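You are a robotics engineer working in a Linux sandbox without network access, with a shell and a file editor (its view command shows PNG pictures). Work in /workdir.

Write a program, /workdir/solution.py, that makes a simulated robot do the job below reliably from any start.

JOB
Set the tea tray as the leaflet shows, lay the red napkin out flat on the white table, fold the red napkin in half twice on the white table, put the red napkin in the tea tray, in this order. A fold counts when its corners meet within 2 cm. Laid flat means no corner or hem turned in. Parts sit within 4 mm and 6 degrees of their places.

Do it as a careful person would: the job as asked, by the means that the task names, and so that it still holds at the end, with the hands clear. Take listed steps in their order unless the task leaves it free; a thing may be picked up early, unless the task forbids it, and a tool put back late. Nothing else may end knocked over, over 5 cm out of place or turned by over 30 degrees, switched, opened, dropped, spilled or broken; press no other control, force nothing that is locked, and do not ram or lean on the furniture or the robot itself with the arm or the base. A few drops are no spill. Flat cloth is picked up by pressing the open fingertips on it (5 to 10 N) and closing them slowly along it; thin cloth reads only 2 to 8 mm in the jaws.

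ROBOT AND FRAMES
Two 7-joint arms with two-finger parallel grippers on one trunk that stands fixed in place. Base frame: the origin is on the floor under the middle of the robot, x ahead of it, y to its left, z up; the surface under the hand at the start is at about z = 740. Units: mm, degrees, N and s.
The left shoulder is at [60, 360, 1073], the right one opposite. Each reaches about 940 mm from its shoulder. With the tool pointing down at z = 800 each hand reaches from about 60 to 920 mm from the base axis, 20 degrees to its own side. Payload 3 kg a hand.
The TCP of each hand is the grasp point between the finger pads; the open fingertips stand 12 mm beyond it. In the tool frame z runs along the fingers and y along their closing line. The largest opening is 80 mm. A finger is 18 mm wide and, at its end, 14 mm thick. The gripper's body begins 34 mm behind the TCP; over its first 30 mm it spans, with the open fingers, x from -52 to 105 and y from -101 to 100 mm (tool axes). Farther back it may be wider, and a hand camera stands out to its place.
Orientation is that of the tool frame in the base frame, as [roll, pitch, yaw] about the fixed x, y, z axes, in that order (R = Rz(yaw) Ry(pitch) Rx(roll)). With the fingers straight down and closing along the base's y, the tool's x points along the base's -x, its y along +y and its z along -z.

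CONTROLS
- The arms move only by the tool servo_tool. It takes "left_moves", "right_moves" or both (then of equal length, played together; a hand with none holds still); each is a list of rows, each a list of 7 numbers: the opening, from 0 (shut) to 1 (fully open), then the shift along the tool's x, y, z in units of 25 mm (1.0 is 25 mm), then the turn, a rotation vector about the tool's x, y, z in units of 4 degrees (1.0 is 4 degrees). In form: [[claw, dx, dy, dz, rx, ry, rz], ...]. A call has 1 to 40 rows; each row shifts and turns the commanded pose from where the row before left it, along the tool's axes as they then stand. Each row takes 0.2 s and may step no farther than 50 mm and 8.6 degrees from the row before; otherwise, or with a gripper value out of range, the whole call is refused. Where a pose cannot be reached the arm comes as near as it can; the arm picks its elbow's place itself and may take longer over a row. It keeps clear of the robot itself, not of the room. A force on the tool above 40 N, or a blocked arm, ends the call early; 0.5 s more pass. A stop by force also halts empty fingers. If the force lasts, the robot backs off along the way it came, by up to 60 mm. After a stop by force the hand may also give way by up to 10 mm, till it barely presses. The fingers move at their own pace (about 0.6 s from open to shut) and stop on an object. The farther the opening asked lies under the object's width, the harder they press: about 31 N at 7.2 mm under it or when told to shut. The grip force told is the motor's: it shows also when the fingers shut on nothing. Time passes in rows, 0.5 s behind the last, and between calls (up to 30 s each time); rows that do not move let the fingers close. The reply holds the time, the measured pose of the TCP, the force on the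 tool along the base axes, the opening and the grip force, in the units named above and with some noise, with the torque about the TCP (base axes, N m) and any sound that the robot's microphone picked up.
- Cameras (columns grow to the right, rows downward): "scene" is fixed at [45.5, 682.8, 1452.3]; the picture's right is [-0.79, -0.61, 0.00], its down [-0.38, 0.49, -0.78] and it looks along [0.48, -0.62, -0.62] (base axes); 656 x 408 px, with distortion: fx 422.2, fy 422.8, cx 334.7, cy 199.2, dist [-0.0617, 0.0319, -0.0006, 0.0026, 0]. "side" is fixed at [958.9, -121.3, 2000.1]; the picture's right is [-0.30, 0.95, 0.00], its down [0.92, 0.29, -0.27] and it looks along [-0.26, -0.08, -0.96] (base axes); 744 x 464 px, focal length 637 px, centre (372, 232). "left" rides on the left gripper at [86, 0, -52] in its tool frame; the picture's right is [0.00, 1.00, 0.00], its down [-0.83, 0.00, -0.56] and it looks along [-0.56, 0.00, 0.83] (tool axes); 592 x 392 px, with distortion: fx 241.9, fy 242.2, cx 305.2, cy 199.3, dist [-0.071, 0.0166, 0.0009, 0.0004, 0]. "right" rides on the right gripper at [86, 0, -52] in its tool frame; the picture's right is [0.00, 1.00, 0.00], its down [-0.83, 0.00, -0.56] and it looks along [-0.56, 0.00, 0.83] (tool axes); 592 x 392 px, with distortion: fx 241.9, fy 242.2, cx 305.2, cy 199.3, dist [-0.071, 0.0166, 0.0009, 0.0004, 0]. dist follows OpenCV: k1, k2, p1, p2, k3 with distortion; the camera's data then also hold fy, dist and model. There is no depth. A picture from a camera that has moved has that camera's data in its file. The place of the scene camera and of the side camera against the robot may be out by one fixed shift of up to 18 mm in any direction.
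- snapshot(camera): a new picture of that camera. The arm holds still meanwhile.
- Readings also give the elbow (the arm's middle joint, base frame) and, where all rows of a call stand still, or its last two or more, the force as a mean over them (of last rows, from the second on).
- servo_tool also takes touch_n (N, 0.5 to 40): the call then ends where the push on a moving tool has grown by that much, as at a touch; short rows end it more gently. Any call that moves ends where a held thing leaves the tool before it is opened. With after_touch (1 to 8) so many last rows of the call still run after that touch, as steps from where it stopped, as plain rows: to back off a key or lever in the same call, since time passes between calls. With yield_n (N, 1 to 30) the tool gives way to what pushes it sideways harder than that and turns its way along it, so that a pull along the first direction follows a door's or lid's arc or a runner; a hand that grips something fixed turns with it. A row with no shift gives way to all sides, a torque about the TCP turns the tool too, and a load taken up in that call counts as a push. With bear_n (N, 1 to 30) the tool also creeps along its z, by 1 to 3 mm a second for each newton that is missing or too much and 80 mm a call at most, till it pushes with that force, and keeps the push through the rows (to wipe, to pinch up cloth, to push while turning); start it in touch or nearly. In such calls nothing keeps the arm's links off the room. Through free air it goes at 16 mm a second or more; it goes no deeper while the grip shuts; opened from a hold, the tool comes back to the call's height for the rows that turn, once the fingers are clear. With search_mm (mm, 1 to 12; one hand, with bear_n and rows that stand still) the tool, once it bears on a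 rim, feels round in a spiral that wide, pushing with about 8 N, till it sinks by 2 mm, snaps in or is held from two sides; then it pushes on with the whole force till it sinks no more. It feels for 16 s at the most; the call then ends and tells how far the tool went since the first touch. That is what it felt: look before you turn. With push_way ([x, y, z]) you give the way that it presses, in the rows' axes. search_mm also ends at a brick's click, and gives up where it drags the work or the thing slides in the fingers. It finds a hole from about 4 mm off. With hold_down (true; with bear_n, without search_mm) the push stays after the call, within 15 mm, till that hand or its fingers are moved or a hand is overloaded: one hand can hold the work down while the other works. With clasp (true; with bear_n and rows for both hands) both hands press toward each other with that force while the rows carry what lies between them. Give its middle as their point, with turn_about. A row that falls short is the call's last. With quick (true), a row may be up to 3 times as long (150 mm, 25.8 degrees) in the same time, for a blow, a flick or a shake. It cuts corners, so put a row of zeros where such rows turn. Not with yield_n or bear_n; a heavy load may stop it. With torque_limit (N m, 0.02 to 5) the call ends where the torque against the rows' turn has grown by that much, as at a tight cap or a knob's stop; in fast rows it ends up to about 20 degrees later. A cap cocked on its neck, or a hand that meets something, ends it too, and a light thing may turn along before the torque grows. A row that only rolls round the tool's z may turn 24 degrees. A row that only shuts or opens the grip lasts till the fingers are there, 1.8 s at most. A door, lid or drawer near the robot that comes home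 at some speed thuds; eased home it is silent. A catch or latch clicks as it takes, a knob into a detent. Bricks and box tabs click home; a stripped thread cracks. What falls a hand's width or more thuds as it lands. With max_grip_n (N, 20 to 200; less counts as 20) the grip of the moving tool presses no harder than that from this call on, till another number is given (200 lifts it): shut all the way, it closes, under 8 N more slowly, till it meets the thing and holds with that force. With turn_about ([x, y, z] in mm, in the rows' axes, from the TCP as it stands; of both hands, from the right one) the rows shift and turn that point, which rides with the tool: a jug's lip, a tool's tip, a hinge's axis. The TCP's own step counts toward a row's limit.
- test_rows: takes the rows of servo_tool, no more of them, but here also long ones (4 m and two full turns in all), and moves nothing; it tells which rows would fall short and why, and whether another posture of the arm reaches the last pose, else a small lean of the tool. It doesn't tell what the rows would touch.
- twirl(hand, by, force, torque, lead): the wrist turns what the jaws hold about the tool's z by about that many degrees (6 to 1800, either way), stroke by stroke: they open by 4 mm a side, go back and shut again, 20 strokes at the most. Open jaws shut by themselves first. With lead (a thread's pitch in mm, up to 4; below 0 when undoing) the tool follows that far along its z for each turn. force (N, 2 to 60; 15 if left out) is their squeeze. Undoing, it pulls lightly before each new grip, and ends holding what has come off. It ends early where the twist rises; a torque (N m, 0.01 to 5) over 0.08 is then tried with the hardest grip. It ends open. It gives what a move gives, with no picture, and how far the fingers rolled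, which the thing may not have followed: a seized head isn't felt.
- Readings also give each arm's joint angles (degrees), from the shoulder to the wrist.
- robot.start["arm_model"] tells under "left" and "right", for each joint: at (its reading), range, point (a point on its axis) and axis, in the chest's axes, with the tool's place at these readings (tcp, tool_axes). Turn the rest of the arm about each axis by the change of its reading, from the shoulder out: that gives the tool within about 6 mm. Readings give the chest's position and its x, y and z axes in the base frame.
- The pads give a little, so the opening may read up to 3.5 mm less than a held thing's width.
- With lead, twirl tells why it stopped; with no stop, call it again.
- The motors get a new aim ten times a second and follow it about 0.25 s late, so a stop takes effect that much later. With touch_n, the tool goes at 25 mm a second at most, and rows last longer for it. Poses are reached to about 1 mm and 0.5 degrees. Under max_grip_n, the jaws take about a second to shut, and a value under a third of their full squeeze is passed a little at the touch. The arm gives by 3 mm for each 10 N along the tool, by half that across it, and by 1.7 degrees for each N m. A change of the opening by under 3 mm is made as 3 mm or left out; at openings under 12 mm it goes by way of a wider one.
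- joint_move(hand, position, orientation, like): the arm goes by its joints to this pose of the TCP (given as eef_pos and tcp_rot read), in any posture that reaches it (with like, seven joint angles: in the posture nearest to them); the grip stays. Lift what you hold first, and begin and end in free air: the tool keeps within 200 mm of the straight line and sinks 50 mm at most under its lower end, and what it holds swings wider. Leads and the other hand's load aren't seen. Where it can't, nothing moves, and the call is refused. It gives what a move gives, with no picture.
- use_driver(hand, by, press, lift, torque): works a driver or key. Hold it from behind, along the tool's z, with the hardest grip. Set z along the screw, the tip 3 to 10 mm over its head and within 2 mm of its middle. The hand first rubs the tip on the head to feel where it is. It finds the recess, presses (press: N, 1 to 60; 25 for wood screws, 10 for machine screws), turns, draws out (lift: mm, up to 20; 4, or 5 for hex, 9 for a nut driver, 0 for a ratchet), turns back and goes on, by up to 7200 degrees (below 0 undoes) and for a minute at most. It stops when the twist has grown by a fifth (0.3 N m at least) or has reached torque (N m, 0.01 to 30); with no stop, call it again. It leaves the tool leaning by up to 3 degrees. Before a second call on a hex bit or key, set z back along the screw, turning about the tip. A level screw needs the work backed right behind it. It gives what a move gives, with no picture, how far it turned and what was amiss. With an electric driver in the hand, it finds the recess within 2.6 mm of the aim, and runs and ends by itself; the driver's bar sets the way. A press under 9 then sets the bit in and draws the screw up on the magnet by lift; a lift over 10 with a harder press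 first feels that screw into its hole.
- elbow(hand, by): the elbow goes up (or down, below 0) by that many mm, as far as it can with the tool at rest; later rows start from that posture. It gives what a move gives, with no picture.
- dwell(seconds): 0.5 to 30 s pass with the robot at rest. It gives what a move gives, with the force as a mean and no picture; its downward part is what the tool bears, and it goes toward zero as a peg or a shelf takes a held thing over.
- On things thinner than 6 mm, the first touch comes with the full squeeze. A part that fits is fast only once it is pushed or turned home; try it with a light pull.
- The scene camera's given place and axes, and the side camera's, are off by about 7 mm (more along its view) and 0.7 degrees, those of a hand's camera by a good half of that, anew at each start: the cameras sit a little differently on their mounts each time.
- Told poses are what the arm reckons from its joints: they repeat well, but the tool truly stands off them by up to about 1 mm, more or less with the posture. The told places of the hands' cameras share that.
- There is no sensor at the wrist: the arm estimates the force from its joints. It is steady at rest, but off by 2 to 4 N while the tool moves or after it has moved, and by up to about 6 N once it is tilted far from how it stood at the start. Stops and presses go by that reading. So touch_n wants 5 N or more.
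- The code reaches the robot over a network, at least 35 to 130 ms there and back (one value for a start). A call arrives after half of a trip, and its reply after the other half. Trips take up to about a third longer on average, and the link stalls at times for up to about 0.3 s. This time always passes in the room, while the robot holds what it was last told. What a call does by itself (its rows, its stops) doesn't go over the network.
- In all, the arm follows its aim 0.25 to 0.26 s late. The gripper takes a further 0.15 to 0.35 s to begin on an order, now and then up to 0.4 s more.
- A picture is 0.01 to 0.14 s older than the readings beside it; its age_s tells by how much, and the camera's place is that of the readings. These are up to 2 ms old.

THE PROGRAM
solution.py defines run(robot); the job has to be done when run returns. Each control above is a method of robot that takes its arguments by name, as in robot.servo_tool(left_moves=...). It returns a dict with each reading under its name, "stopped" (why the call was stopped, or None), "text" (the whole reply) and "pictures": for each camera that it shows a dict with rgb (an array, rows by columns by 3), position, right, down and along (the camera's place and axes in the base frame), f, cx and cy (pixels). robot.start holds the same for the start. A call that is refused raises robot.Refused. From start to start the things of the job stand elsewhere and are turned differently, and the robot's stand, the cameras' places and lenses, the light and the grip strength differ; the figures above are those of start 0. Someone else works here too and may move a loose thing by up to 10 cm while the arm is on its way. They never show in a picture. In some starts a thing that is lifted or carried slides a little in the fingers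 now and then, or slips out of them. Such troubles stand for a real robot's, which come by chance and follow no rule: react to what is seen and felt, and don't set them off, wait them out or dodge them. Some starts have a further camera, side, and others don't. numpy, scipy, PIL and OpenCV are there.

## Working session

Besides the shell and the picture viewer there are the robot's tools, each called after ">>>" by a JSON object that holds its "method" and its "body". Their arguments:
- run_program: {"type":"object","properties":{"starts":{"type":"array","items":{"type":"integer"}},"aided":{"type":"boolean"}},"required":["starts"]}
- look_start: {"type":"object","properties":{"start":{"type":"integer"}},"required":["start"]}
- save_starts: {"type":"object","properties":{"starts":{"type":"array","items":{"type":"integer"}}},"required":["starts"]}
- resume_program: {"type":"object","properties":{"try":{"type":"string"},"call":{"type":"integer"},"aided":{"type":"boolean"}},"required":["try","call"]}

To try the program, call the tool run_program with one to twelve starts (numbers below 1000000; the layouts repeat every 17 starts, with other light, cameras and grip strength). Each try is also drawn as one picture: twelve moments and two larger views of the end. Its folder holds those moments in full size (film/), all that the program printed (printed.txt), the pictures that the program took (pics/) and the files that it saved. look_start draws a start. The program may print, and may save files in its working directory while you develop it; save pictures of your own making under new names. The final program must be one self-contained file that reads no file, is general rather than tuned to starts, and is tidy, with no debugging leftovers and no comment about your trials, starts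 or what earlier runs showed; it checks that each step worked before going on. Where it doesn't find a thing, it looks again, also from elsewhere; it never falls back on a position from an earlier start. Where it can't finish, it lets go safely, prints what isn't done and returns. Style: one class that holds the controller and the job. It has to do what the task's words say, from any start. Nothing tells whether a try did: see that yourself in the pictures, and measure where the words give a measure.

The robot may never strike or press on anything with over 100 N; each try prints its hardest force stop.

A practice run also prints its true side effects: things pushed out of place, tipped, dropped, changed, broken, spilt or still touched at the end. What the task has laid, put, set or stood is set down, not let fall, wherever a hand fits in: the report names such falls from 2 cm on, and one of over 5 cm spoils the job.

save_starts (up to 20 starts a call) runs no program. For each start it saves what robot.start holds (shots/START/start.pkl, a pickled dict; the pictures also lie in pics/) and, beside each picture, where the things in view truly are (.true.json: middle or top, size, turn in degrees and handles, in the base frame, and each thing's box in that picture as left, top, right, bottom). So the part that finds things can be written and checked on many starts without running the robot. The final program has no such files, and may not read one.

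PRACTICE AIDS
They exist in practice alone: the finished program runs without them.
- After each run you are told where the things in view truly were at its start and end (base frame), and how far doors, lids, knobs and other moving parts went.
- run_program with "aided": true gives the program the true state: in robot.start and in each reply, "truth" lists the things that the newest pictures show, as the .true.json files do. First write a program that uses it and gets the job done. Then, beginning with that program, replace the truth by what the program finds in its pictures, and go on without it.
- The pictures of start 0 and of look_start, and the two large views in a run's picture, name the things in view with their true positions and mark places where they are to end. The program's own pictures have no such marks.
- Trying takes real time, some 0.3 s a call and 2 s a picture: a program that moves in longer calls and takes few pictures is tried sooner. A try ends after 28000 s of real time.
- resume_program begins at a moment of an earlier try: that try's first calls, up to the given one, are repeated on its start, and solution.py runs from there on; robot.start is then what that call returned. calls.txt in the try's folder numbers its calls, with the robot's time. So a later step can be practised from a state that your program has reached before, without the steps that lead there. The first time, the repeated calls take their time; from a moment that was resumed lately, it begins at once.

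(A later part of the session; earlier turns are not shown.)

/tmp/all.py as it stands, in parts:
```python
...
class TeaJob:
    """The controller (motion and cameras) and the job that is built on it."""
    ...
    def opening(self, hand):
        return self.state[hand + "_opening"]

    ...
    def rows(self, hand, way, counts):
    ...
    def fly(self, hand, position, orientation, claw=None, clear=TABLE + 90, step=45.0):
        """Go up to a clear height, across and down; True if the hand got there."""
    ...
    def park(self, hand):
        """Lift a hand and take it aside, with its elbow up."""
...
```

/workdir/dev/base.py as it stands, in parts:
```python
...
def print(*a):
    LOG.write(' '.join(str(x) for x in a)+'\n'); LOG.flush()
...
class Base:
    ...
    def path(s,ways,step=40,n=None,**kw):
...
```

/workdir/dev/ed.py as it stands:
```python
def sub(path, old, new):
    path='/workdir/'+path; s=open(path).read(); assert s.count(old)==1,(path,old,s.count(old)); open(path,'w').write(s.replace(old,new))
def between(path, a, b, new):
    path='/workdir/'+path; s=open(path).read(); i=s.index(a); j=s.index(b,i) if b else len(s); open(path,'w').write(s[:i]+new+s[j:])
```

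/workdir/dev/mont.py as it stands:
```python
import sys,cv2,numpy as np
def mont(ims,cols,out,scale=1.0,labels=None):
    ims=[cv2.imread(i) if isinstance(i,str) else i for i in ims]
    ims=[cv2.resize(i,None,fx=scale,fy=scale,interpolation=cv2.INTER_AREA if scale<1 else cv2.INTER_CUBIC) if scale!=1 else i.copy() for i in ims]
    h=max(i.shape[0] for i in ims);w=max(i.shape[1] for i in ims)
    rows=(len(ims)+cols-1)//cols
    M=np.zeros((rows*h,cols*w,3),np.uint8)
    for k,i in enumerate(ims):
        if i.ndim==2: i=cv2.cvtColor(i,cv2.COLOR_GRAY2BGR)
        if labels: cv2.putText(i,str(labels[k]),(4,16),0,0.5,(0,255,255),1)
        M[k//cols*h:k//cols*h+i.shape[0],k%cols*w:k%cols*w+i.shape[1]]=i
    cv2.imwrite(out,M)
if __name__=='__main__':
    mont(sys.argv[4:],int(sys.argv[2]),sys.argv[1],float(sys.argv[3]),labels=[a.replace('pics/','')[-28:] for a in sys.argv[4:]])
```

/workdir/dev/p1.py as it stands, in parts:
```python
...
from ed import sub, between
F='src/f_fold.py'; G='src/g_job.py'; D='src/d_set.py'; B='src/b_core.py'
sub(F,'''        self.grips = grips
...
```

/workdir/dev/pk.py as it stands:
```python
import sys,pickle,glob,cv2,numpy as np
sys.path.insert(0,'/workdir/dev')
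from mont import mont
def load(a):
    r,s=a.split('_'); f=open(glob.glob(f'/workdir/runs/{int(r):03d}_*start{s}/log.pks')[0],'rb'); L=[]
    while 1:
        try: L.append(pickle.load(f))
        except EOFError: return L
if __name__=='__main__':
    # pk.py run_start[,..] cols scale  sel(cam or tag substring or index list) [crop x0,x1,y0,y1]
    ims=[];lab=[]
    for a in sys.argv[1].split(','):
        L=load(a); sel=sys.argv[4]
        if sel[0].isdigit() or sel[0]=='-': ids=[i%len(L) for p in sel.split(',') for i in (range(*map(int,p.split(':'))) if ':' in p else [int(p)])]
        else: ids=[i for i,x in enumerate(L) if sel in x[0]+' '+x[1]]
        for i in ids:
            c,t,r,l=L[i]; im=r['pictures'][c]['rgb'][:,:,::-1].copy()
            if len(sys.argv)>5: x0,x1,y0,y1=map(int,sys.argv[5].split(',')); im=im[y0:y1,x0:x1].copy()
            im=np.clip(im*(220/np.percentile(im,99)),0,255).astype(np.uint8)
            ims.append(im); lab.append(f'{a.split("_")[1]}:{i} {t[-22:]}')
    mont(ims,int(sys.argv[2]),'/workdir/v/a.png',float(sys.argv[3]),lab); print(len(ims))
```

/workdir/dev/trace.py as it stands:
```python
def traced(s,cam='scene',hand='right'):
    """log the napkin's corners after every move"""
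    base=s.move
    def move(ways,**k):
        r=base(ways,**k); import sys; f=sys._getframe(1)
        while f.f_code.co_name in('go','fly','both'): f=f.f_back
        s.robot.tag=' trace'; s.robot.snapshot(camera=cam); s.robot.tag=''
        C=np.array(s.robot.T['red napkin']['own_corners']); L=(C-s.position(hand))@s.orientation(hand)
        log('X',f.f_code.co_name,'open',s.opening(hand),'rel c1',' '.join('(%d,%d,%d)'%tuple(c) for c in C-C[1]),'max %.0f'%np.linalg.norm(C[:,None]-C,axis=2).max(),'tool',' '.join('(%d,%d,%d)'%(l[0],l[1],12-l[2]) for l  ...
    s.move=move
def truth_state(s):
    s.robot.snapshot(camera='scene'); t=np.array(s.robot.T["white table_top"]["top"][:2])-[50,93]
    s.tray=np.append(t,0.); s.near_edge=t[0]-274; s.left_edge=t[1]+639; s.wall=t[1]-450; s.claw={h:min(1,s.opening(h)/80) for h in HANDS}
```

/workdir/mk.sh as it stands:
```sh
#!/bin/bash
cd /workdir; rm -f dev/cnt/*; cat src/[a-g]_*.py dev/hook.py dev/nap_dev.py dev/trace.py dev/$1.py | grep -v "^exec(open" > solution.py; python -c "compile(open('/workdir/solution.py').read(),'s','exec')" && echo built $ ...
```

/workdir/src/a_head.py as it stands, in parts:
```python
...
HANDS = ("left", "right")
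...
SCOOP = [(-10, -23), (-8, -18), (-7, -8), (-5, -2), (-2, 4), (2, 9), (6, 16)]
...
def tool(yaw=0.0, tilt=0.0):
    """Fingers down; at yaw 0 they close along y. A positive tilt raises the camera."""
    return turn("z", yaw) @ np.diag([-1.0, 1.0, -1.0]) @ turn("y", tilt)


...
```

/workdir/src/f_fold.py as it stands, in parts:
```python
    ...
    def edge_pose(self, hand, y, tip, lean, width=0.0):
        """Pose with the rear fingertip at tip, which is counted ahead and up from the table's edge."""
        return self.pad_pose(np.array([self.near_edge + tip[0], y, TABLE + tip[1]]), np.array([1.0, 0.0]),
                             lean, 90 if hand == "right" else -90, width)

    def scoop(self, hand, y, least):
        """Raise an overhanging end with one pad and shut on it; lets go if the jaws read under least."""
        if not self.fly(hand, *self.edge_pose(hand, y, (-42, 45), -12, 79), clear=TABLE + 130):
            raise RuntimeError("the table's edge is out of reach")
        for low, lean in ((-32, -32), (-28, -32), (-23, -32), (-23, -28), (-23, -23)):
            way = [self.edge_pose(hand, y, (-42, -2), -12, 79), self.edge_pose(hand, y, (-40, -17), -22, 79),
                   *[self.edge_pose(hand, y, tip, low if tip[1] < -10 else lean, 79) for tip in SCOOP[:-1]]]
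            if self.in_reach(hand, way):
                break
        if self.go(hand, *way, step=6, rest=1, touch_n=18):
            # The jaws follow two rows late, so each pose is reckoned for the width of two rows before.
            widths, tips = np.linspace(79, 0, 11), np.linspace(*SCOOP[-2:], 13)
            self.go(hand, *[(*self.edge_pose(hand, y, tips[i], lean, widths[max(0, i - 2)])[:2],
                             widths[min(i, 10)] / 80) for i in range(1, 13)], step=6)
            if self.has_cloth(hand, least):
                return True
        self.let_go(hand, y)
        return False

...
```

```bash
cd /workdir && cat > dev/e48.py <<'E'
def run(robot):
    s=TeaJob(robot); s.near_edge=250.7; s.claw={h:min(1,s.opening(h)/80) for h in HANDS}
    def probe(hand,y,tip):
        lo=None
        for lean in (32,29,26,23,20,17,14):
            way=[s.edge_pose(hand,y,(-42,45),-12,79),s.edge_pose(hand,y,(-42,-2),-12,79),s.edge_pose(hand,y,tip,-lean,79)]
            t=robot.test_rows(**{hand+'_moves':s.rows(hand,way,[2]*3)})['text']
            if 'every row is in reach' in t: return lean
        return t[t.find('row'):][:70]
    for hand in ('right','left'):
        s.fly(hand,np.array([400.,175,950]),tool(90 if hand=='right' else -90),1.0)
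        for y in (110,140,175,200,230,260,300,350):
            print(hand,y,[probe(hand,y,t) for t in ((-10,-23),(-8,-14),(-7,-8))])
        s.park(hand)
E
./mk.sh e48; grep -E "^  #22[3-7]" runs/096_start262/log.txt | cut -c1-120; sed -n 224,228p runs/096_start262/calls.txt
```

```text
built e48
  #223 [452] slide/hang_over_edge right n=10 [333.2, 176.6, 755.5] [179.9, 0.4, -179.7] F [4.3, -0.3, 4.9] open 64.0 
  #224 [453] slide/hang_over_edge right n=2 [332.4, 175.5, 799.3] [-179.8, 0.4, -179.7] F [3.0, 0.3, -0.4] open 64.0 
  #225 [455] see_napkin/see_napkin right n=9 [307.3, 175.0, 1074.4] [-180.0, -10.1, -179.7] F [3.2, -1.5, -1.0] open 80.
  #226 snap right 49 see_napkin/see_napkin/hang_over_edge/put_away
  #227 [459] scoop/carry_to_tray right n=16 [244.5, 178.2, 805.5] [-168.1, -0.1, -90.1] F [1.3, 0.6, -0.4] open 80.0 
224 452.8 s servo_tool
225 455.2 s servo_tool
226 455.3 s snapshot
227 459.1 s servo_tool
228 459.2 s test_rows
```

>>> {"method": "run_program", "body": {"starts": [7], "aided": true}}

```text
start 7: the program ran to its end; ended at 23 s after 203 calls; force stops 0; side effects: none; picture: runs/097_start7/film.png
truly, at the start (base frame, mm): tea glass middle [322.0, 116.0, 784.0], turned -125.0 degrees; tea infuser middle [422.0, -413.0, 776.0], turned 170.0 degrees; sugar pot middle [341.0, -216.0, 768.0], turned 89.0 degrees; sugar pot lid middle [290.0, 19.0, 756.0], turned -133.0 degrees; milk jug middle [325.0, -80.0, 774.0], turned 97.0 degrees; red napkin middle [443.0, 328.0, 744.0], its own corners [[479.0, 292.0, 741.0], [579.0, 486.0, 741.0], [406.0, 302.0, 741.0], [301.0, 178.0, 741.0]], 70% lying open; white table top [575.0, -17.0, 740.0], turned 90.0 degrees; tea tray top [525.0, -62.0, 747.0], turned -90.0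 degrees; leaflet middle [782.0, -232.0, 873.0], turned -88.0 degrees; tea tray middle [525.0, -110.0, 750.0], turned -90.0 degrees
truly, at the end (base frame, mm): tea glass middle [322.0, 116.0, 784.0], turned -125.0 degrees; tea infuser middle [422.0, -413.0, 776.0], turned 170.0 degrees; sugar pot middle [341.0, -216.0, 768.0], turned 89.0 degrees; sugar pot lid middle [290.0, 19.0, 756.0], turned -133.0 degrees; milk jug middle [325.0, -80.0, 774.0], turned 97.0 degrees; red napkin middle [443.0, 328.0, 744.0], its own corners [[479.0, 292.0, 741.0], [579.0, 486.0, 741.0], [406.0, 302.0, 741.0], [301.0, 178.0, 741.0]], 70% lying open; white table top [575.0, -17.0, 740.0], turned 90.0 degrees; tea tray top [525.0, -62.0, 747.0], turned -90.0 degrees; pizza box lid flap middle [458.0, 640.0, 741.0], turned to 0.0 degrees (shut 90.0, open 0.0); pizza box right lid wing middle [341.0, 759.0, 741.0], turned to 0.0 degrees (shut 90.0, open 0.0); pizza box lid middle [458.0, 762.0, 741.0], turned to 0.0 degrees (shut 90.0, open 0.0); pizza box left lid wing middle [575.0, 759.0, 741.0], turned to 0.0 degrees (shut 90.0, open 0.0); pizza box back wall middle [458.0, 889.0, 741.0], turned to -0.0 degrees (shut 90.0, open 0.0); pizza box right back ear middle [331.0, 890.0, 741.0], turned to 0.0 degrees (shut 90.0, open 0.0); pizza box left back ear middle [585.0, 890.0, 741.0], turned to 0.0 degrees (shut 90.0, open 0.0)
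truly, parts that move: pizza box lid flap turns from 90 (shut) to 0 (open) degrees: 0 at the start, 0 to 0 on the way, 0 at the end; pizza box right lid wing turns from 90 (shut) to 0 (open) degrees: 0 at the start, 0 to 0 on the way, 0 at the end; pizza box lid turns from 90 (shut) to 0 (open) degrees: 0 at the start, 0 to 0 on the way, 0 at the end; pizza box left lid wing turns from 90 (shut) to 0 (open) degrees: 0 at the start, 0 to 0 on the way, 0 at the end; pizza box back wall turns from 90 (shut) to 0 (open) degrees: -0 at the start, -0 to -0 on the way, -0 at the end; pizza box right back ear turns from 90 (shut) to 0 (open) degrees: 0 at the start, 0 to 0 on the way, 0 at the end; pizza box left back ear turns from 90 (shut) to 0 (open) degrees: 0 at the start, 0 to 0 on the way, 0 at the end
right 110 [26, 32, 32]
right 140 [26, 32, 32]
right 175 [26, 32, 32]
right 200 [26, 32, 32]
right 230 [26, 32, 32]
right 260 [26, 32, 32]
right 300 ["row 2, 3, 4, 5, 6 (row 2: the arm would meet the robot's body; short b", "row 2, 3, 4, 5 (row 2: the arm would meet the robot's body; short by 1", "row 2, 3, 4, 5 (row 2: the arm would meet the robot's body; short by 1"]
right 350 ["row 2, 3, 4, 5, 6 (row 2: the arm would meet the robot's body; short b", "row 2, 3, 4, 5, 6 (row 2: the arm would meet the robot's body; short b", "row 2, 3, 4, 5, 6 (row 2: the arm would meet the robot's body; short b"]
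left 110 [23, 29, 32]
left 140 [23, 29, 32]
left 175 [23, 32, 32]
left 200 ['row 2 (row 2: joint 4 at its end (1 is at the shoulder); short by 41.0', 'row 2 (row 2: joint 4 at its end (1 is at the shoulder); short by 41.0', 'row 2 (row 2: joint 4 at its end (1 is at the shoulder); short by 41.0']
left 230 ['row 2, 3 (row 2: joint 4 at its end (1 is at the shoulder); short by 7', 'row 2, 3 (row 2: joint 4 at its end (1 is at the shoulder); short by 7', 'row 2, 3 (row 2: joint 4 at its end (1 is at the shoulder); short by 7']
left 260 ['row 2, 3, 4, 5 (row 2: joint 4 at its end (1 is at the shoulder); shor', 'row 2, 3, 4, 5 (row 2: joint 4 at its end (1 is at the shoulder); shor', 'row 2, 3, 4, 5 (row 2: joint 4 at its end (1 is at the shoulder); shor']
left 300 ['row 2, 3, 4, 5, 6 (row 2: joint 4 at its end (1 is at the shoulder); s', 'row 2, 3, 4, 5, 6 (row 2: joint 4 at its end (1 is at the shoulder); s', 'row 2, 3, 4, 5, 6 (row 2: joint 4 at its end (1 is at the shoulder); s']
left 350 ['row 2, 3, 4, 5, 6 (row 2: joint 4 at its end (1 is at the shoulder); s', 'row 2, 3, 4, 5, 6 (row 2: joint 4 at its end (1 is at the shoulder); s', 'row 2, 3, 4, 5, 6 (row 2: joint 4 at its end (1 is at the shoulder); s']
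```

```bash
cd /workdir && cat > dev/e48.py <<'E'
def run(robot):
    s=TeaJob(robot); s.near_edge=250.7; s.claw={h:min(1,s.opening(h)/80) for h in HANDS}
    def probe(hand,y,x,lean):
        def ok(z):
            way=[s.edge_pose(hand,y,(x,20),-lean,79),s.edge_pose(hand,y,(x,z),-lean,79)]
            return 'every row is in reach' in robot.test_rows(**{hand+'_moves':s.rows(hand,way,[2]*2)})['text']
        lo,hi=-34,6
        for _ in range(5):
            m=(lo+hi)/2
            if ok(m): hi=m
            else: lo=m
        return round(hi)
    hand='right'
    s.fly(hand,*s.edge_pose(hand,175,(-42,45),-12,79))
    for lean in (16,20,23,26,29,32):
        print(lean,[probe(hand,175,x,lean) for x in (-42,-34,-26,-18,-10,-6)])
E
./mk.sh e48
```

```text
built e48
```

>>> {"method": "run_program", "body": {"starts": [7], "aided": true}}

```text
start 7: the program ran to its end; ended at 12 s after 181 calls; force stops 0; side effects: none; picture: runs/098_start7/film.png
truly, at the start (base frame, mm): tea glass middle [322.0, 116.0, 784.0], turned -125.0 degrees; tea infuser middle [422.0, -413.0, 776.0], turned 170.0 degrees; sugar pot middle [341.0, -216.0, 768.0], turned 89.0 degrees; sugar pot lid middle [290.0, 19.0, 756.0], turned -133.0 degrees; milk jug middle [325.0, -80.0, 774.0], turned 97.0 degrees; red napkin middle [443.0, 328.0, 744.0], its own corners [[479.0, 292.0, 741.0], [579.0, 486.0, 741.0], [406.0, 302.0, 741.0], [301.0, 178.0, 741.0]], 70% lying open; white table top [575.0, -17.0, 740.0], turned 90.0 degrees; tea tray top [525.0, -62.0, 747.0], turned -90.0 degrees; leaflet middle [782.0, -232.0, 873.0], turned -88.0 degrees; tea tray middle [525.0, -110.0, 750.0], turned -90.0 degrees
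truly, at the end (base frame, mm): tea glass middle [322.0, 116.0, 784.0], turned -125.0 degrees; tea infuser middle [422.0, -413.0, 776.0], turned 170.0 degrees; sugar pot middle [341.0, -216.0, 768.0], turned 89.0 degrees; sugar pot lid middle [290.0, 19.0, 756.0], turned -133.0 degrees; milk jug middle [325.0, -80.0, 774.0], turned 97.0 degrees; red napkin middle [443.0, 328.0, 744.0], its own corners [[479.0, 292.0, 741.0], [579.0, 486.0, 741.0], [406.0, 302.0, 741.0], [301.0, 178.0, 741.0]], 70% lying open; white table top [575.0, -17.0, 740.0], turned 90.0 degrees; tea tray top [525.0, -62.0, 747.0], turned -90.0 degrees; tea tray middle [525.0, -110.0, 750.0], turned -90.0 degrees
16 [-28, -28, -28, -33, -33, -33]
20 [-24, -24, -24, -26, -33, -33]
23 [-20, -20, -20, -23, -28, -33]
26 [-16, -16, -16, -18, -22, -28]
29 [-13, -13, -13, -14, -16, -22]
32 [-10, -10, -10, -10, -12, -15]
```

```bash
cd /workdir && python3 - <<'E'
import sys; sys.path.insert(0,'dev')
from ed import *
between('src/f_fold.py','        for low, lean in ((-32','            if self.in_reach','''        for ease in (0, 4, 9, 12):      # close to the robot's body the hand has to lean less while it is low
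            way = [self.edge_pose(hand, y, (-42, -2), -12, 79),
                   self.edge_pose(hand, y, (-40, -17), ease / 3 - 22, 79),
                   *[self.edge_pose(hand, y, tip, np.interp(tip[1], [-23, -10], [ease - 32, -32]), 79)
                     for tip in SCOOP[:-1]]]
''')
sub('src/f_fold.py','tips[i], lean, widths','tips[i], -32, widths')
E
sed -n '/def scoop/,/def let_go/p' src/f_fold.py; awk '/^S fold1/{p=1} /^S fold2/{p=0} p' runs/096_start232/log.txt | grep -E "^(N|T|H|R|S|C|F)|scoop|TEXT|snap" | cut -c1-190
```

```text
    def scoop(self, hand, y, least):
        """Raise an overhanging end with one pad and shut on it; lets go if the jaws read under least."""
        if not self.fly(hand, *self.edge_pose(hand, y, (-42, 45), -12, 79), clear=TABLE + 130):
            raise RuntimeError("the table's edge is out of reach")
        for ease in (0, 4, 9, 12):      # close to the robot's body the hand has to lean less while it is low
            way = [self.edge_pose(hand, y, (-42, -2), -12, 79),
                   self.edge_pose(hand, y, (-40, -17), ease / 3 - 22, 79),
                   *[self.edge_pose(hand, y, tip, np.interp(tip[1], [-23, -10], [ease - 32, -32]), 79)
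                     for tip in SCOOP[:-1]]]
            if self.in_reach(hand, way):
                break
        if self.go(hand, *way, step=6, rest=1, touch_n=18):
            # The jaws follow two rows late, so each pose is reckoned for the width of two rows before.
            widths, tips = np.linspace(79, 0, 11), np.linspace(*SCOOP[-2:], 13)
            self.go(hand, *[(*self.edge_pose(hand, y, tips[i], -32, widths[max(0, i - 2)])[:2],
                             widths[min(i, 10)] / 80) for i in range(1, 13)], step=6)
            if self.has_cloth(hand, least):
                return True
        self.let_go(hand, y)
        return False

    def let_go(self, hand, y):
S fold1 171 tray [675.3, -160.5, -0.2] [675.0, -160.0, 750.0] edges [-274.1, 631.9, -450.0] mount [-2.5, -4.4, -0.4, 0.2, -0.3, 0.2] [1.8, 3.2, -5.8, 0.1, 1.1, -0.5]
  #177 snap left 42 see_napkin/see_napkin/fold_twice
N c[-95. 395.] yaw -1.5 size [324. 159.] gap 8 | [429 319](309,-6,3) (0,0,2) (-7,-6,1) (304,-11,2) top 754.0 max 316
  #183 snap left 43 see_napkin/see_napkin/hang_over_edge/fold_twice
N c[-139.  286.] yaw 0.0 size [330. 159.] gap 14 | [386 207](305,4,3) (0,0,-2) (-3,-6,-12) (301,-2,2) top 755.0 max 309
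C [[691, 211, 743], [386, 207, 738], [383, 201, 728], [687, 205, 742]]
  #185 snap left 44 far_hem/far_hem/second_fold/second_fold
  #186 [380] scoop/second_fold left n=10 [395.0, 125.4, 805.3] [168.0, 0.0, 90.0] F [-0.4, 1.2, 0.4] open 78.8 
  #188 [386] scoop/second_fold left n=25 [430.3, 125.3, 780.9] [148.2, 0.2, 90.2] F [0.5, 3.9, -0.7] open 78.8 
  #189 [389] scoop/second_fold left n=14 [400.6, 125.2, 766.0] [147.6, -0.2, 89.9] F [0.5, 1.4, -1.8] open 10.3 
  #190 snap left 45 rel/has_cloth/scoop/second_fold/second_fold
T scooped left open 10.3 lean 32 (70,-23,10) (57,-29,7)
H left 10.3  
  #193 snap left 46 far_hem/far_hem/second_fold/second_fold
C [[685, 211, 743], [516, 194, 809], [516, 177, 798], [684, 205, 742]]
F2 drawn 6.0 depth -6.0 n 0 goal [664.9, 129.0] ends [380.3, 125.3] [692.3, 126.0]
  #200 snap left 47 see_napkin/see_napkin/fold_twice
N c[-54. 288.] yaw 0.0 size [168. 162.] gap 10 | [695 208](-8,4,2) (0,0,2) (-7,-12,10) (-9,-3,1) top 767.0 max 18
  #205 snap left 48 see_napkin/see_napkin/fold_twice
N c[-55. 288.] yaw 0.0 size [166. 162.] gap 9 | [695 208](-8,4,2) (0,0,2) (-7,-12,10) (-9,-3,1) top 767.0 max 18
```

```bash
cd /workdir && python3 dev/pk.py 96_232 3 1.0 43:49 130,480,20,392
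```

```text
6
```

View /workdir/v/a.png

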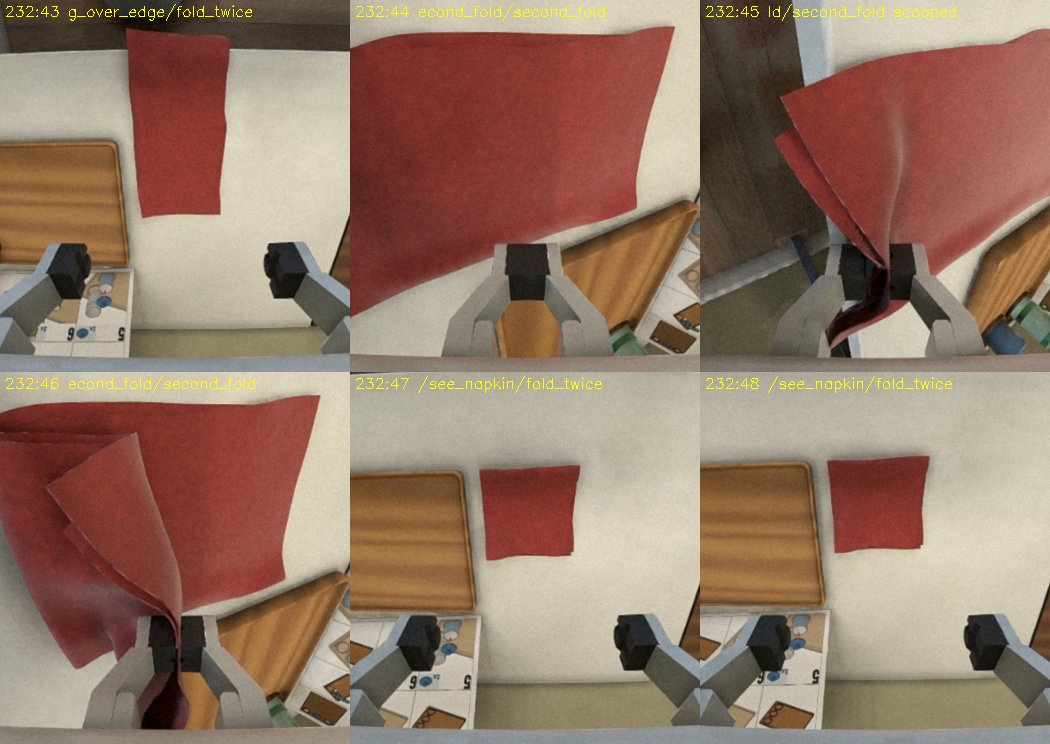

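```bash
cd /workdir && awk 'length>110 {print FILENAME": "FNR": "length}' src/*.py; ./mk.sh e40; grep -c "ease / 3" solution.py
```

```text
built e40
1
```

>>> {"method": "run_program", "body": {"starts": [245,262,279,296,313,330,347,364], "aided": true}}

```text
start 245: the program ran to its end; ended at 119 s after 65 calls; force stops 0; side effects: none; picture: runs/099_start245/film.png
truly, at the start (base frame, mm): tea glass middle [322.0, 116.0, 784.0], turned -125.0 degrees; tea infuser middle [422.0, -413.0, 776.0], turned 170.0 degrees; sugar pot middle [342.0, -216.0, 768.0], turned 89.0 degrees; sugar pot lid middle [290.0, 19.0, 756.0], turned -133.0 degrees; milk jug middle [325.0, -80.0, 774.0], turned 97.0 degrees; red napkin middle [442.0, 328.0, 744.0], its own corners [[479.0, 292.0, 741.0], [579.0, 487.0, 741.0], [405.0, 302.0, 741.0], [301.0, 179.0, 741.0]], 70% lying open; white table top [575.0, -17.0, 740.0], turned 90.0 degrees; tea tray top [525.0, -62.0, 747.0], turned -90.0 degrees; tea tray middle [525.0, -110.0, 750.0], turned -90.0 degrees; leaflet middle [782.0, -232.0, 873.0], turned -88.0 degrees
truly, at the end (base frame, mm): tea glass middle [610.0, -239.0, 791.0], turned -126.0 degrees; tea infuser middle [404.0, -351.0, 765.0], turned -167.0 degrees; sugar pot middle [342.0, -216.0, 768.0], turned 89.0 degrees; sugar pot lid middle [290.0, 19.0, 756.0], turned -133.0 degrees; milk jug middle [325.0, -80.0, 774.0], turned 97.0 degrees; red napkin middle [442.0, 328.0, 744.0], its own corners [[479.0, 292.0, 741.0], [579.0, 487.0, 741.0], [405.0, 302.0, 741.0], [301.0, 179.0, 741.0]], 70% lying open; white table top [575.0, -17.0, 740.0], turned 90.0 degrees; tea tray top [525.0, -62.0, 747.0], turned -90.0 degrees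; pizza box lid flap middle [458.0, 640.0, 741.0], turned to 0.0 degrees (shut 90.0, open 0.0); pizza box right lid wing middle [340.0, 759.0, 741.0], turned to 0.0 degrees (shut 90.0, open 0.0); pizza box lid middle [458.0, 763.0, 741.0], turned to 0.0 degrees (shut 90.0, open 0.0); pizza box left lid wing middle [575.0, 759.0, 741.0], turned to 0.0 degrees (shut 90.0, open 0.0); pizza box back wall middle [458.0, 890.0, 741.0], turned to -0.0 degrees (shut 90.0, open 0.0); pizza box right back ear middle [331.0, 890.0, 741.0], turned to 0.0 degrees (shut 90.0, open 0.0); pizza box left back ear middle [585.0, 890.0, 741.0], turned to 0.0 degrees (shut 90.0, open 0.0)
truly, parts that move: pizza box lid flap turns from 90 (shut) to 0 (open) degrees: 0 at the start, 0 to 0 on the way, 0 at the end; pizza box right lid wing turns from 90 (shut) to 0 (open) degrees: 0 at the start, 0 to 0 on the way, 0 at the end; pizza box lid turns from 90 (shut) to 0 (open) degrees: 0 at the start, 0 to 0 on the way, 0 at the end; pizza box left lid wing turns from 90 (shut) to 0 (open) degrees: 0 at the start, 0 to 0 on the way, 0 at the end; pizza box back wall turns from 90 (shut) to 0 (open) degrees: -0 at the start, -0 to -0 on the way, -0 at the end; pizza box left back ear turns from 90 (shut) to 0 (open) degrees: 0 at the start, 0 to 0 on the way, 0 at the end; pizza box right back ear turns from 90 (shut) to 0 (open) degrees: 0 at the start, 0 to 0 on the way, 0 at the end

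start 262: the program ran to its end; ended at 517 s after 257 calls; force stops 0; side effects: none; picture: runs/099_start262/film.png
truly, at the start (base frame, mm): tea glass middle [322.0, 116.0, 784.0], turned -125.0 degrees; tea infuser middle [422.0, -413.0, 776.0], turned 170.0 degrees; sugar pot middle [342.0, -216.0, 768.0], turned 89.0 degrees; sugar pot lid middle [290.0, 19.0, 756.0], turned -133.0 degrees; milk jug middle [325.0, -80.0, 774.0], turned 97.0 degrees; red napkin middle [442.0, 328.0, 744.0], its own corners [[479.0, 292.0, 741.0], [579.0, 487.0, 741.0], [405.0, 302.0, 741.0], [301.0, 179.0, 741.0]], 70% lying open; white table top [575.0, -17.0, 740.0], turned 90.0 degrees; tea tray top [525.0, -62.0, 747.0], turned -90.0 degrees; tea tray middle [525.0, -110.0, 750.0], turned -90.0 degrees; leaflet middle [782.0, -232.0, 873.0], turned -88.0 degrees
truly, at the end (base frame, mm): tea glass middle [611.0, -238.0, 791.0], turned -125.0 degrees; tea infuser middle [611.0, -237.0, 811.0], turned 170.0 degrees; sugar pot middle [524.0, -238.0, 775.0], turned 0.0 degrees; sugar pot lid middle [524.0, -238.0, 811.0], turned -88.0 degrees; milk jug middle [439.0, -240.0, 781.0], turned 97.0 degrees; red napkin middle [511.0, -45.0, 749.0], its own corners [[440.0, 36.0, 749.0], [439.0, 35.0, 749.0], [442.0, 24.0, 757.0], [446.0, 26.0, 748.0]], 27% lying open; white table top [575.0, -17.0, 740.0], turned 90.0 degrees; tea tray top [525.0, -62.0, 747.0], turned -90.0 degrees; pizza box lid flap middle [458.0, 640.0, 741.0], turned to 0.0 degrees (shut 90.0, open 0.0); pizza box right lid wing middle [340.0, 759.0, 741.0], turned to 0.0 degrees (shut 90.0, open 0.0); pizza box lid middle [458.0, 763.0, 741.0], turned to 0.0 degrees (shut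 90.0, open 0.0); pizza box left lid wing middle [575.0, 759.0, 741.0], turned to 0.0 degrees (shut 90.0, open 0.0); pizza box back wall middle [458.0, 890.0, 741.0], turned to -0.0 degrees (shut 90.0, open 0.0); pizza box left back ear middle [585.0, 890.0, 741.0], turned to 0.0 degrees (shut 90.0, open 0.0)
truly, parts that move: pizza box lid flap turns from 90 (shut) to 0 (open) degrees: 0 at the start, 0 to 0 on the way, 0 at the end; pizza box right lid wing turns from 90 (shut) to 0 (open) degrees: 0 at the start, 0 to 0 on the way, 0 at the end; pizza box lid turns from 90 (shut) to 0 (open) degrees: 0 at the start, 0 to 0 on the way, 0 at the end; pizza box left lid wing turns from 90 (shut) to 0 (open) degrees: 0 at the start, 0 to 0 on the way, 0 at the end; pizza box back wall turns from 90 (shut) to 0 (open) degrees: -0 at the start, -0 to -0 on the way, -0 at the end; pizza box right back ear turns from 90 (shut) to 0 (open) degrees: 0 at the start, 0 to 0 on the way, 0 at the end; pizza box left back ear turns from 90 (shut) to 0 (open) degrees: 0 at the start, 0 to 0 on the way, 0 at the end

start 279: the program ran to its end; ended at 337 s after 176 calls; force stops 0; side effects: none; picture: runs/099_start279/film.png
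truly, at the start (base frame, mm): tea glass middle [322.0, 116.0, 784.0], turned -125.0 degrees; tea infuser middle [422.0, -413.0, 776.0], turned 170.0 degrees; sugar pot middle [342.0, -216.0, 768.0], turned 89.0 degrees; sugar pot lid middle [290.0, 19.0, 756.0], turned -133.0 degrees; milk jug middle [325.0, -80.0, 774.0], turned 97.0 degrees; red napkin middle [442.0, 328.0, 744.0], its own corners [[479.0, 292.0, 741.0], [579.0, 487.0, 741.0], [405.0, 302.0, 741.0], [301.0, 179.0, 741.0]], 70% lying open; white table top [575.0, -17.0, 740.0], turned 90.0 degrees; tea tray top [525.0, -62.0, 747.0], turned -90.0 degrees; leaflet middle [782.0, -232.0, 873.0], turned -88.0 degrees; tea tray middle [525.0, -110.0, 750.0], turned -90.0 degrees
truly, at the end (base frame, mm): tea glass middle [611.0, -239.0, 791.0], turned -125.0 degrees; tea infuser middle [612.0, -239.0, 811.0], turned 174.0 degrees; sugar pot middle [527.0, -239.0, 775.0], turned -3.0 degrees; sugar pot lid middle [527.0, -239.0, 811.0], turned -82.0 degrees; milk jug middle [438.0, -239.0, 781.0], turned 101.0 degrees; red napkin middle [457.0, 303.0, 741.0], its own corners [[609.0, 141.0, 741.0], [614.0, 451.0, 741.0], [306.0, 457.0, 743.0], [302.0, 151.0, 741.0]], 96% lying open; white table top [575.0, -17.0, 740.0], turned 90.0 degrees; tea tray top [525.0, -62.0, 747.0], turned -90.0 degrees; pizza box lid flap middle [458.0, 640.0, 741.0], turned to 0.0 degrees (shut 90.0, open 0.0); pizza box right lid wing middle [340.0, 759.0, 741.0], turned to 0.0 degrees (shut 90.0, open 0.0); pizza box lid middle [458.0, 763.0, 741.0], turned to 0.0 degrees (shut 90.0, open 0.0); pizza box left lid wing middle [575.0, 759.0, 741.0], turned to 0.0 degrees (shut 90.0, open 0.0); pizza box back wall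 middle [458.0, 890.0, 741.0], turned to -0.0 degrees (shut 90.0, open 0.0); pizza box left back ear middle [585.0, 890.0, 741.0], turned to 0.0 degrees (shut 90.0, open 0.0)
truly, parts that move: pizza box lid flap turns from 90 (shut) to 0 (open) degrees: 0 at the start, 0 to 0 on the way, 0 at the end; pizza box right lid wing turns from 90 (shut) to 0 (open) degrees: 0 at the start, 0 to 0 on the way, 0 at the end; pizza box lid turns from 90 (shut) to 0 (open) degrees: 0 at the start, 0 to 0 on the way, 0 at the end; pizza box left lid wing turns from 90 (shut) to 0 (open) degrees: 0 at the start, 0 to 0 on the way, 0 at the end; pizza box back wall turns from 90 (shut) to 0 (open) degrees: -0 at the start, -0 to -0 on the way, -0 at the end; pizza box left back ear turns from 90 (shut) to 0 (open) degrees: 0 at the start, 0 to 0 on the way, 0 at the end; pizza box right back ear turns from 90 (shut) to 0 (open) degrees: 0 at the start, 0 to 0 on the way, 0 at the end

start 296: the program ran to its end; ended at 538 s after 258 calls; force stops 0; side effects: none; picture: runs/099_start296/film.png
truly, at the start (base frame, mm): tea glass middle [322.0, 116.0, 784.0], turned -125.0 degrees; tea infuser middle [422.0, -413.0, 776.0], turned 170.0 degrees; sugar pot middle [342.0, -216.0, 768.0], turned 89.0 degrees; sugar pot lid middle [290.0, 19.0, 756.0], turned -133.0 degrees; milk jug middle [325.0, -80.0, 774.0], turned 97.0 degrees; red napkin middle [442.0, 328.0, 744.0], its own corners [[479.0, 292.0, 741.0], [579.0, 487.0, 741.0], [405.0, 302.0, 741.0], [301.0, 179.0, 741.0]], 70% lying open; white table top [575.0, -17.0, 740.0], turned 90.0 degrees; tea tray top [525.0, -62.0, 747.0], turned -90.0 degrees; tea tray middle [525.0, -110.0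, 750.0], turned -90.0 degrees; leaflet middle [782.0, -232.0, 873.0], turned -88.0 degrees
truly, at the end (base frame, mm): tea glass middle [612.0, -239.0, 791.0], turned -125.0 degrees; tea infuser middle [613.0, -238.0, 811.0], turned 169.0 degrees; sugar pot middle [524.0, -239.0, 775.0], turned -1.0 degrees; sugar pot lid middle [525.0, -239.0, 811.0], turned -88.0 degrees; milk jug middle [439.0, -240.0, 781.0], turned 97.0 degrees; red napkin middle [513.0, -45.0, 749.0], its own corners [[442.0, 36.0, 748.0], [443.0, 37.0, 749.0], [442.0, 27.0, 752.0], [447.0, 29.0, 748.0]], 26% lying open; white table top [575.0, -17.0, 740.0], turned 90.0 degrees; tea tray top [525.0, -62.0, 747.0], turned -90.0 degrees; pizza box lid flap middle [458.0, 640.0, 741.0], turned to 0.0 degrees (shut 90.0, open 0.0); pizza box right lid wing middle [340.0, 759.0, 741.0], turned to 0.0 degrees (shut 90.0, open 0.0); pizza box lid middle [458.0, 763.0, 741.0], turned to 0.0 degrees (shut 90.0, open 0.0); pizza box left lid wing middle [575.0, 759.0, 741.0], turned to 0.0 degrees (shut 90.0, open 0.0); pizza box back wall middle [458.0, 890.0, 741.0], turned to -0.0 degrees (shut 90.0, open 0.0); pizza box left back ear middle [585.0, 890.0, 741.0], turned to 0.0 degrees (shut 90.0, open 0.0)
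truly, parts that move: pizza box lid flap turns from 90 (shut) to 0 (open) degrees: 0 at the start, 0 to 0 on the way, 0 at the end; pizza box right lid wing turns from 90 (shut) to 0 (open) degrees: 0 at the start, 0 to 0 on the way, 0 at the end; pizza box lid turns from 90 (shut) to 0 (open) degrees: 0 at the start, 0 to 0 on the way, 0 at the end; pizza box left lid wing turns from 90 (shut) to 0 (open) degrees: 0 at the start, 0 to 0 on the way, 0 at the end; pizza box back wall turns from 90 (shut) to 0 (open) degrees: -0 at the start, -0 to -0 on the way, -0 at the end; pizza box left back ear turns from 90 (shut) to 0 (open) degrees: 0 at the start, 0 to 0 on the way, 0 at the end

start 313: the program ran to its end; ended at 541 s after 262 calls; force stops 0; side effects: none; picture: runs/099_start313/film.png
truly, at the start (base frame, mm): tea glass middle [322.0, 116.0, 784.0], turned -125.0 degrees; tea infuser middle [422.0, -413.0, 776.0], turned 170.0 degrees; sugar pot middle [341.0, -216.0, 768.0], turned 89.0 degrees; sugar pot lid middle [290.0, 19.0, 756.0], turned -133.0 degrees; milk jug middle [325.0, -80.0, 774.0], turned 97.0 degrees; red napkin middle [443.0, 328.0, 744.0], its own corners [[479.0, 292.0, 741.0], [579.0, 486.0, 741.0], [406.0, 302.0, 741.0], [301.0, 178.0, 741.0]], 70% lying open; white table top [575.0, -17.0, 740.0], turned 90.0 degrees; tea tray top [525.0, -62.0, 747.0], turned -90.0 degrees; leaflet middle [782.0, -232.0, 873.0], turned -88.0 degrees; tea tray middle [525.0, -110.0, 750.0], turned -90.0 degrees
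truly, at the end (base frame, mm): tea glass middle [610.0, -239.0, 791.0], turned -126.0 degrees; tea infuser middle [609.0, -238.0, 811.0], turned 169.0 degrees; sugar pot middle [523.0, -239.0, 775.0], turned -25.0 degrees; sugar pot lid middle [523.0, -238.0, 811.0], turned -89.0 degrees; milk jug middle [438.0, -239.0, 781.0], turned 97.0 degrees; red napkin middle [512.0, -42.0, 750.0], its own corners [[438.0, 35.0, 748.0], [442.0, 34.0, 749.0], [442.0, 25.0, 754.0], [443.0, 29.0, 748.0]], 26% lying open; white table top [575.0, -17.0, 740.0], turned 90.0 degrees; tea tray top [525.0, -62.0, 747.0], turned -90.0 degrees; pizza box lid flap middle [458.0, 640.0, 741.0], turned to 0.0 degrees (shut 90.0, open 0.0); pizza box right lid wing middle [341.0, 759.0, 741.0], turned to 0.0 degrees (shut 90.0, open 0.0); pizza box lid middle [458.0, 762.0, 741.0], turned to 0.0 degrees (shut 90.0, open 0.0); pizza box left lid wing middle [575.0, 759.0, 741.0], turned to 0.0 degrees (shut 90.0, open 0.0); pizza box back wall middle [458.0, 889.0, 741.0], turned to -0.0 degrees (shut 90.0, open 0.0); pizza box right back ear middle [331.0, 890.0, 741.0], turned to 0.0 degrees (shut 90.0, open 0.0); pizza box left back ear middle [585.0, 890.0, 741.0], turned to 0.0 degrees (shut 90.0, open 0.0)
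truly, parts that move: pizza box lid flap turns from 90 (shut) to 0 (open) degrees: 0 at the start, 0 to 0 on the way, 0 at the end; pizza box right lid wing turns from 90 (shut) to 0 (open) degrees: 0 at the start, 0 to 0 on the way, 0 at the end; pizza box lid turns from 90 (shut) to 0 (open) degrees: 0 at the start, 0 to 0 on the way, 0 at the end; pizza box left lid wing turns from 90 (shut) to 0 (open) degrees: 0 at the start, 0 to 0 on the way, 0 at the end; pizza box back wall turns from 90 (shut) to 0 (open) degrees: -0 at the start, -0 to -0 on the way, -0 at the end; pizza box left back ear turns from 90 (shut) to 0 (open) degrees: 0 at the start, 0 to 0 on the way, 0 at the end; pizza box right back ear turns from 90 (shut) to 0 (open) degrees: 0 at the start, 0 to 0 on the way, 0 at the end

start 330: the program ran to its end; ended at 302 s after 151 calls; force stops 0; side effects: none; picture: runs/099_start330/film.png
truly, at the start (base frame, mm): tea glass middle [322.0, 116.0, 784.0], turned -125.0 degrees; tea infuser middle [422.0, -413.0, 776.0], turned 170.0 degrees; sugar pot middle [342.0, -216.0, 768.0], turned 89.0 degrees; sugar pot lid middle [290.0, 19.0, 756.0], turned -133.0 degrees; milk jug middle [325.0, -80.0, 774.0], turned 97.0 degrees; red napkin middle [442.0, 328.0, 744.0], its own corners [[479.0, 292.0, 741.0], [579.0, 487.0, 741.0], [405.0, 302.0, 741.0], [301.0, 179.0, 741.0]], 70% lying open; white table top [575.0, -17.0, 740.0], turned 90.0 degrees; tea tray top [525.0, -62.0, 747.0], turned -90.0 degrees; leaflet middle [782.0, -232.0, 873.0], turned -88.0 degrees; tea tray middle [525.0, -110.0, 750.0], turned -90.0 degrees
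truly, at the end (base frame, mm): tea glass middle [610.0, -239.0, 791.0], turned -126.0 degrees; tea infuser middle [609.0, -240.0, 811.0], turned 169.0 degrees; sugar pot middle [523.0, -240.0, 775.0], turned -1.0 degrees; sugar pot lid middle [523.0, -239.0, 811.0], turned -88.0 degrees; milk jug middle [438.0, -239.0, 781.0], turned 97.0 degrees; red napkin middle [458.0, 301.0, 741.0], its own corners [[612.0, 137.0, 741.0], [614.0, 449.0, 741.0], [305.0, 457.0, 742.0], [303.0, 149.0, 741.0]], 97% lying open; white table top [575.0, -17.0, 740.0], turned 90.0 degrees; tea tray top [525.0, -62.0, 747.0], turned -90.0 degrees; pizza box lid flap middle [458.0, 640.0, 741.0], turned to 0.0 degrees (shut 90.0, open 0.0); pizza box right lid wing middle [340.0, 759.0, 741.0], turned to 0.0 degrees (shut 90.0, open 0.0); pizza box lid middle [458.0, 763.0, 741.0], turned to 0.0 degrees (shut 90.0, open 0.0); pizza box left lid wing middle [575.0, 759.0, 741.0], turned to 0.0 degrees (shut 90.0, open 0.0); pizza box back wall middle [458.0, 890.0, 741.0], turned to -0.0 degrees (shut 90.0, open 0.0); pizza box left back ear middle [585.0, 890.0, 741.0], turned to 0.0 degrees (shut 90.0, open 0.0)
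truly, parts that move: pizza box lid flap turns from 90 (shut) to 0 (open) degrees: 0 at the start, 0 to 0 on the way, 0 at the end; pizza box right lid wing turns from 90 (shut) to 0 (open) degrees: 0 at the start, 0 to 0 on the way, 0 at the end; pizza box lid turns from 90 (shut) to 0 (open) degrees: 0 at the start, 0 to 0 on the way, 0 at the end; pizza box left lid wing turns from 90 (shut) to 0 (open) degrees: 0 at the start, 0 to 0 on the way, 0 at the end; pizza box back wall turns from 90 (shut) to 0 (open) degrees: -0 at the start, -0 to -0 on the way, -0 at the end; pizza box right back ear turns from 90 (shut) to 0 (open) degrees: 0 at the start, 0 to 0 on the way, 0 at the end; pizza box left back ear turns from 90 (shut) to 0 (open) degrees: 0 at the start, 0 to 0 on the way, 0 at the end

start 347: the program ran to its end; ended at 514 s after 257 calls; force stops 0; side effects: none; picture: runs/099_start347/film.png
truly, at the start (base frame, mm): tea glass middle [322.0, 116.0, 784.0], turned -125.0 degrees; tea infuser middle [422.0, -413.0, 776.0], turned 170.0 degrees; sugar pot middle [342.0, -216.0, 768.0], turned 89.0 degrees; sugar pot lid middle [290.0, 19.0, 756.0], turned -133.0 degrees; milk jug middle [325.0, -80.0, 774.0], turned 97.0 degrees; red napkin middle [442.0, 328.0, 744.0], its own corners [[479.0, 292.0, 741.0], [579.0, 487.0, 741.0], [405.0, 302.0, 741.0], [301.0, 179.0, 741.0]], 70% lying open; white table top [575.0, -17.0, 740.0], turned 90.0 degrees; tea tray top [525.0, -62.0, 747.0], turned -90.0 degrees; leaflet middle [782.0, -232.0, 873.0], turned -88.0 degrees; tea tray middle [525.0, -110.0, 750.0], turned -90.0 degrees
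truly, at the end (base frame, mm): tea glass middle [611.0, -238.0, 791.0], turned -126.0 degrees; tea infuser middle [610.0, -238.0, 811.0], turned 170.0 degrees; sugar pot middle [525.0, -239.0, 775.0], turned -1.0 degrees; sugar pot lid middle [524.0, -239.0, 811.0], turned -88.0 degrees; milk jug middle [440.0, -239.0, 781.0], turned 97.0 degrees; red napkin middle [510.0, -45.0, 750.0], its own corners [[441.0, 38.0, 748.0], [440.0, 34.0, 749.0], [441.0, 28.0, 753.0], [445.0, 31.0, 748.0]], 26% lying open; white table top [575.0, -17.0, 740.0], turned 90.0 degrees; tea tray top [525.0, -62.0, 747.0], turned -90.0 degrees; pizza box lid flap middle [458.0, 640.0, 741.0], turned to 0.0 degrees (shut 90.0, open 0.0); pizza box right lid wing middle [340.0, 759.0, 741.0], turned to 0.0 degrees (shut 90.0, open 0.0); pizza box lid middle [458.0, 763.0, 741.0], turned to 0.0 degrees (shut 90.0, open 0.0); pizza box left lid wing middle [575.0, 759.0, 741.0], turned to 0.0 degrees (shut 90.0, open 0.0); pizza box back wall middle [458.0, 890.0, 741.0], turned to -0.0 degrees (shut 90.0, open 0.0); pizza box left back ear middle [585.0, 890.0, 741.0], turned to 0.0 degrees (shut 90.0, open 0.0)
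truly, parts that move: pizza box lid flap turns from 90 (shut) to 0 (open) degrees: 0 at the start, 0 to 0 on the way, 0 at the end; pizza box right lid wing turns from 90 (shut) to 0 (open) degrees: 0 at the start, 0 to 0 on the way, 0 at the end; pizza box lid turns from 90 (shut) to 0 (open) degrees: 0 at the start, 0 to 0 on the way, 0 at the end; pizza box left lid wing turns from 90 (shut) to 0 (open) degrees: 0 at the start, 0 to 0 on the way, 0 at the end; pizza box back wall turns from 90 (shut) to 0 (open) degrees: -0 at the start, -0 to -0 on the way, -0 at the end; pizza box left back ear turns from 90 (shut) to 0 (open) degrees: 0 at the start, 0 to 0 on the way, 0 at the end; pizza box right back ear turns from 90 (shut) to 0 (open) degrees: 0 at the start, 0 to 0 on the way, 0 at the end

start 364: the program ran to its end; ended at 313 s after 153 calls; force stops 0; side effects: none; picture: runs/099_start364/film.png
truly, at the start (base frame, mm): tea glass middle [322.0, 116.0, 784.0], turned -125.0 degrees; tea infuser middle [422.0, -413.0, 776.0], turned 170.0 degrees; sugar pot middle [342.0, -216.0, 768.0], turned 89.0 degrees; sugar pot lid middle [290.0, 19.0, 756.0], turned -133.0 degrees; milk jug middle [325.0, -80.0, 774.0], turned 97.0 degrees; red napkin middle [442.0, 328.0, 744.0], its own corners [[479.0, 292.0, 741.0], [579.0, 487.0, 741.0], [405.0, 302.0, 741.0], [301.0, 179.0, 741.0]], 70% lying open; white table top [575.0, -17.0, 740.0], turned 90.0 degrees; tea tray top [525.0, -62.0, 747.0], turned -90.0 degrees; leaflet middle [782.0, -232.0, 873.0], turned -88.0 degrees; tea tray middle [525.0, -110.0, 750.0], turned -90.0 degrees
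truly, at the end (base frame, mm): tea glass middle [610.0, -239.0, 791.0], turned -126.0 degrees; tea infuser middle [609.0, -239.0, 811.0], turned 178.0 degrees; sugar pot middle [524.0, -240.0, 775.0], turned 27.0 degrees; sugar pot lid middle [524.0, -239.0, 811.0], turned -88.0 degrees; milk jug middle [439.0, -239.0, 781.0], turned 99.0 degrees; red napkin middle [457.0, 302.0, 741.0], its own corners [[612.0, 141.0, 741.0], [612.0, 453.0, 741.0], [302.0, 455.0, 741.0], [304.0, 148.0, 741.0]], 96% lying open; white table top [575.0, -17.0, 740.0], turned 90.0 degrees; tea tray top [525.0, -62.0, 747.0], turned -90.0 degrees; pizza box lid flap middle [458.0, 640.0, 741.0], turned to 0.0 degrees (shut 90.0, open 0.0); pizza box right lid wing middle [340.0, 759.0, 741.0], turned to 0.0 degrees (shut 90.0, open 0.0); pizza box lid middle [458.0, 763.0, 741.0], turned to 0.0 degrees (shut 90.0, open 0.0); pizza box left lid wing middle [575.0, 759.0, 741.0], turned to 0.0 degrees (shut 90.0, open 0.0); pizza box back wall middle [458.0, 890.0, 741.0], turned to -0.0 degrees (shut 90.0, open 0.0); pizza box right back ear middle [331.0, 890.0, 741.0], turned to 0.0 degrees (shut 90.0, open 0.0); pizza box left back ear middle [585.0, 890.0, 741.0], turned to 0.0 degrees (shut 90.0, open 0.0)
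truly, parts that move: pizza box lid flap turns from 90 (shut) to 0 (open) degrees: 0 at the start, 0 to 0 on the way, 0 at the end; pizza box lid turns from 90 (shut) to 0 (open) degrees: 0 at the start, 0 to 0 on the way, 0 at the end; pizza box left lid wing turns from 90 (shut) to 0 (open) degrees: 0 at the start, 0 to 0 on the way, 0 at the end; pizza box back wall turns from 90 (shut) to 0 (open) degrees: -0 at the start, -0 to -0 on the way, -0 at the end; pizza box right back ear turns from 90 (shut) to 0 (open) degrees: 0 at the start, 0 to 0 on the way, 0 at the end; pizza box left back ear turns from 90 (shut) to 0 (open) degrees: 0 at the start, 0 to 0 on the way, 0 at the end; pizza box right lid wing turns from 90 (shut) to 0 (open) degrees: 0 at the start, 0 to 0 on the way, 0 at the end
```

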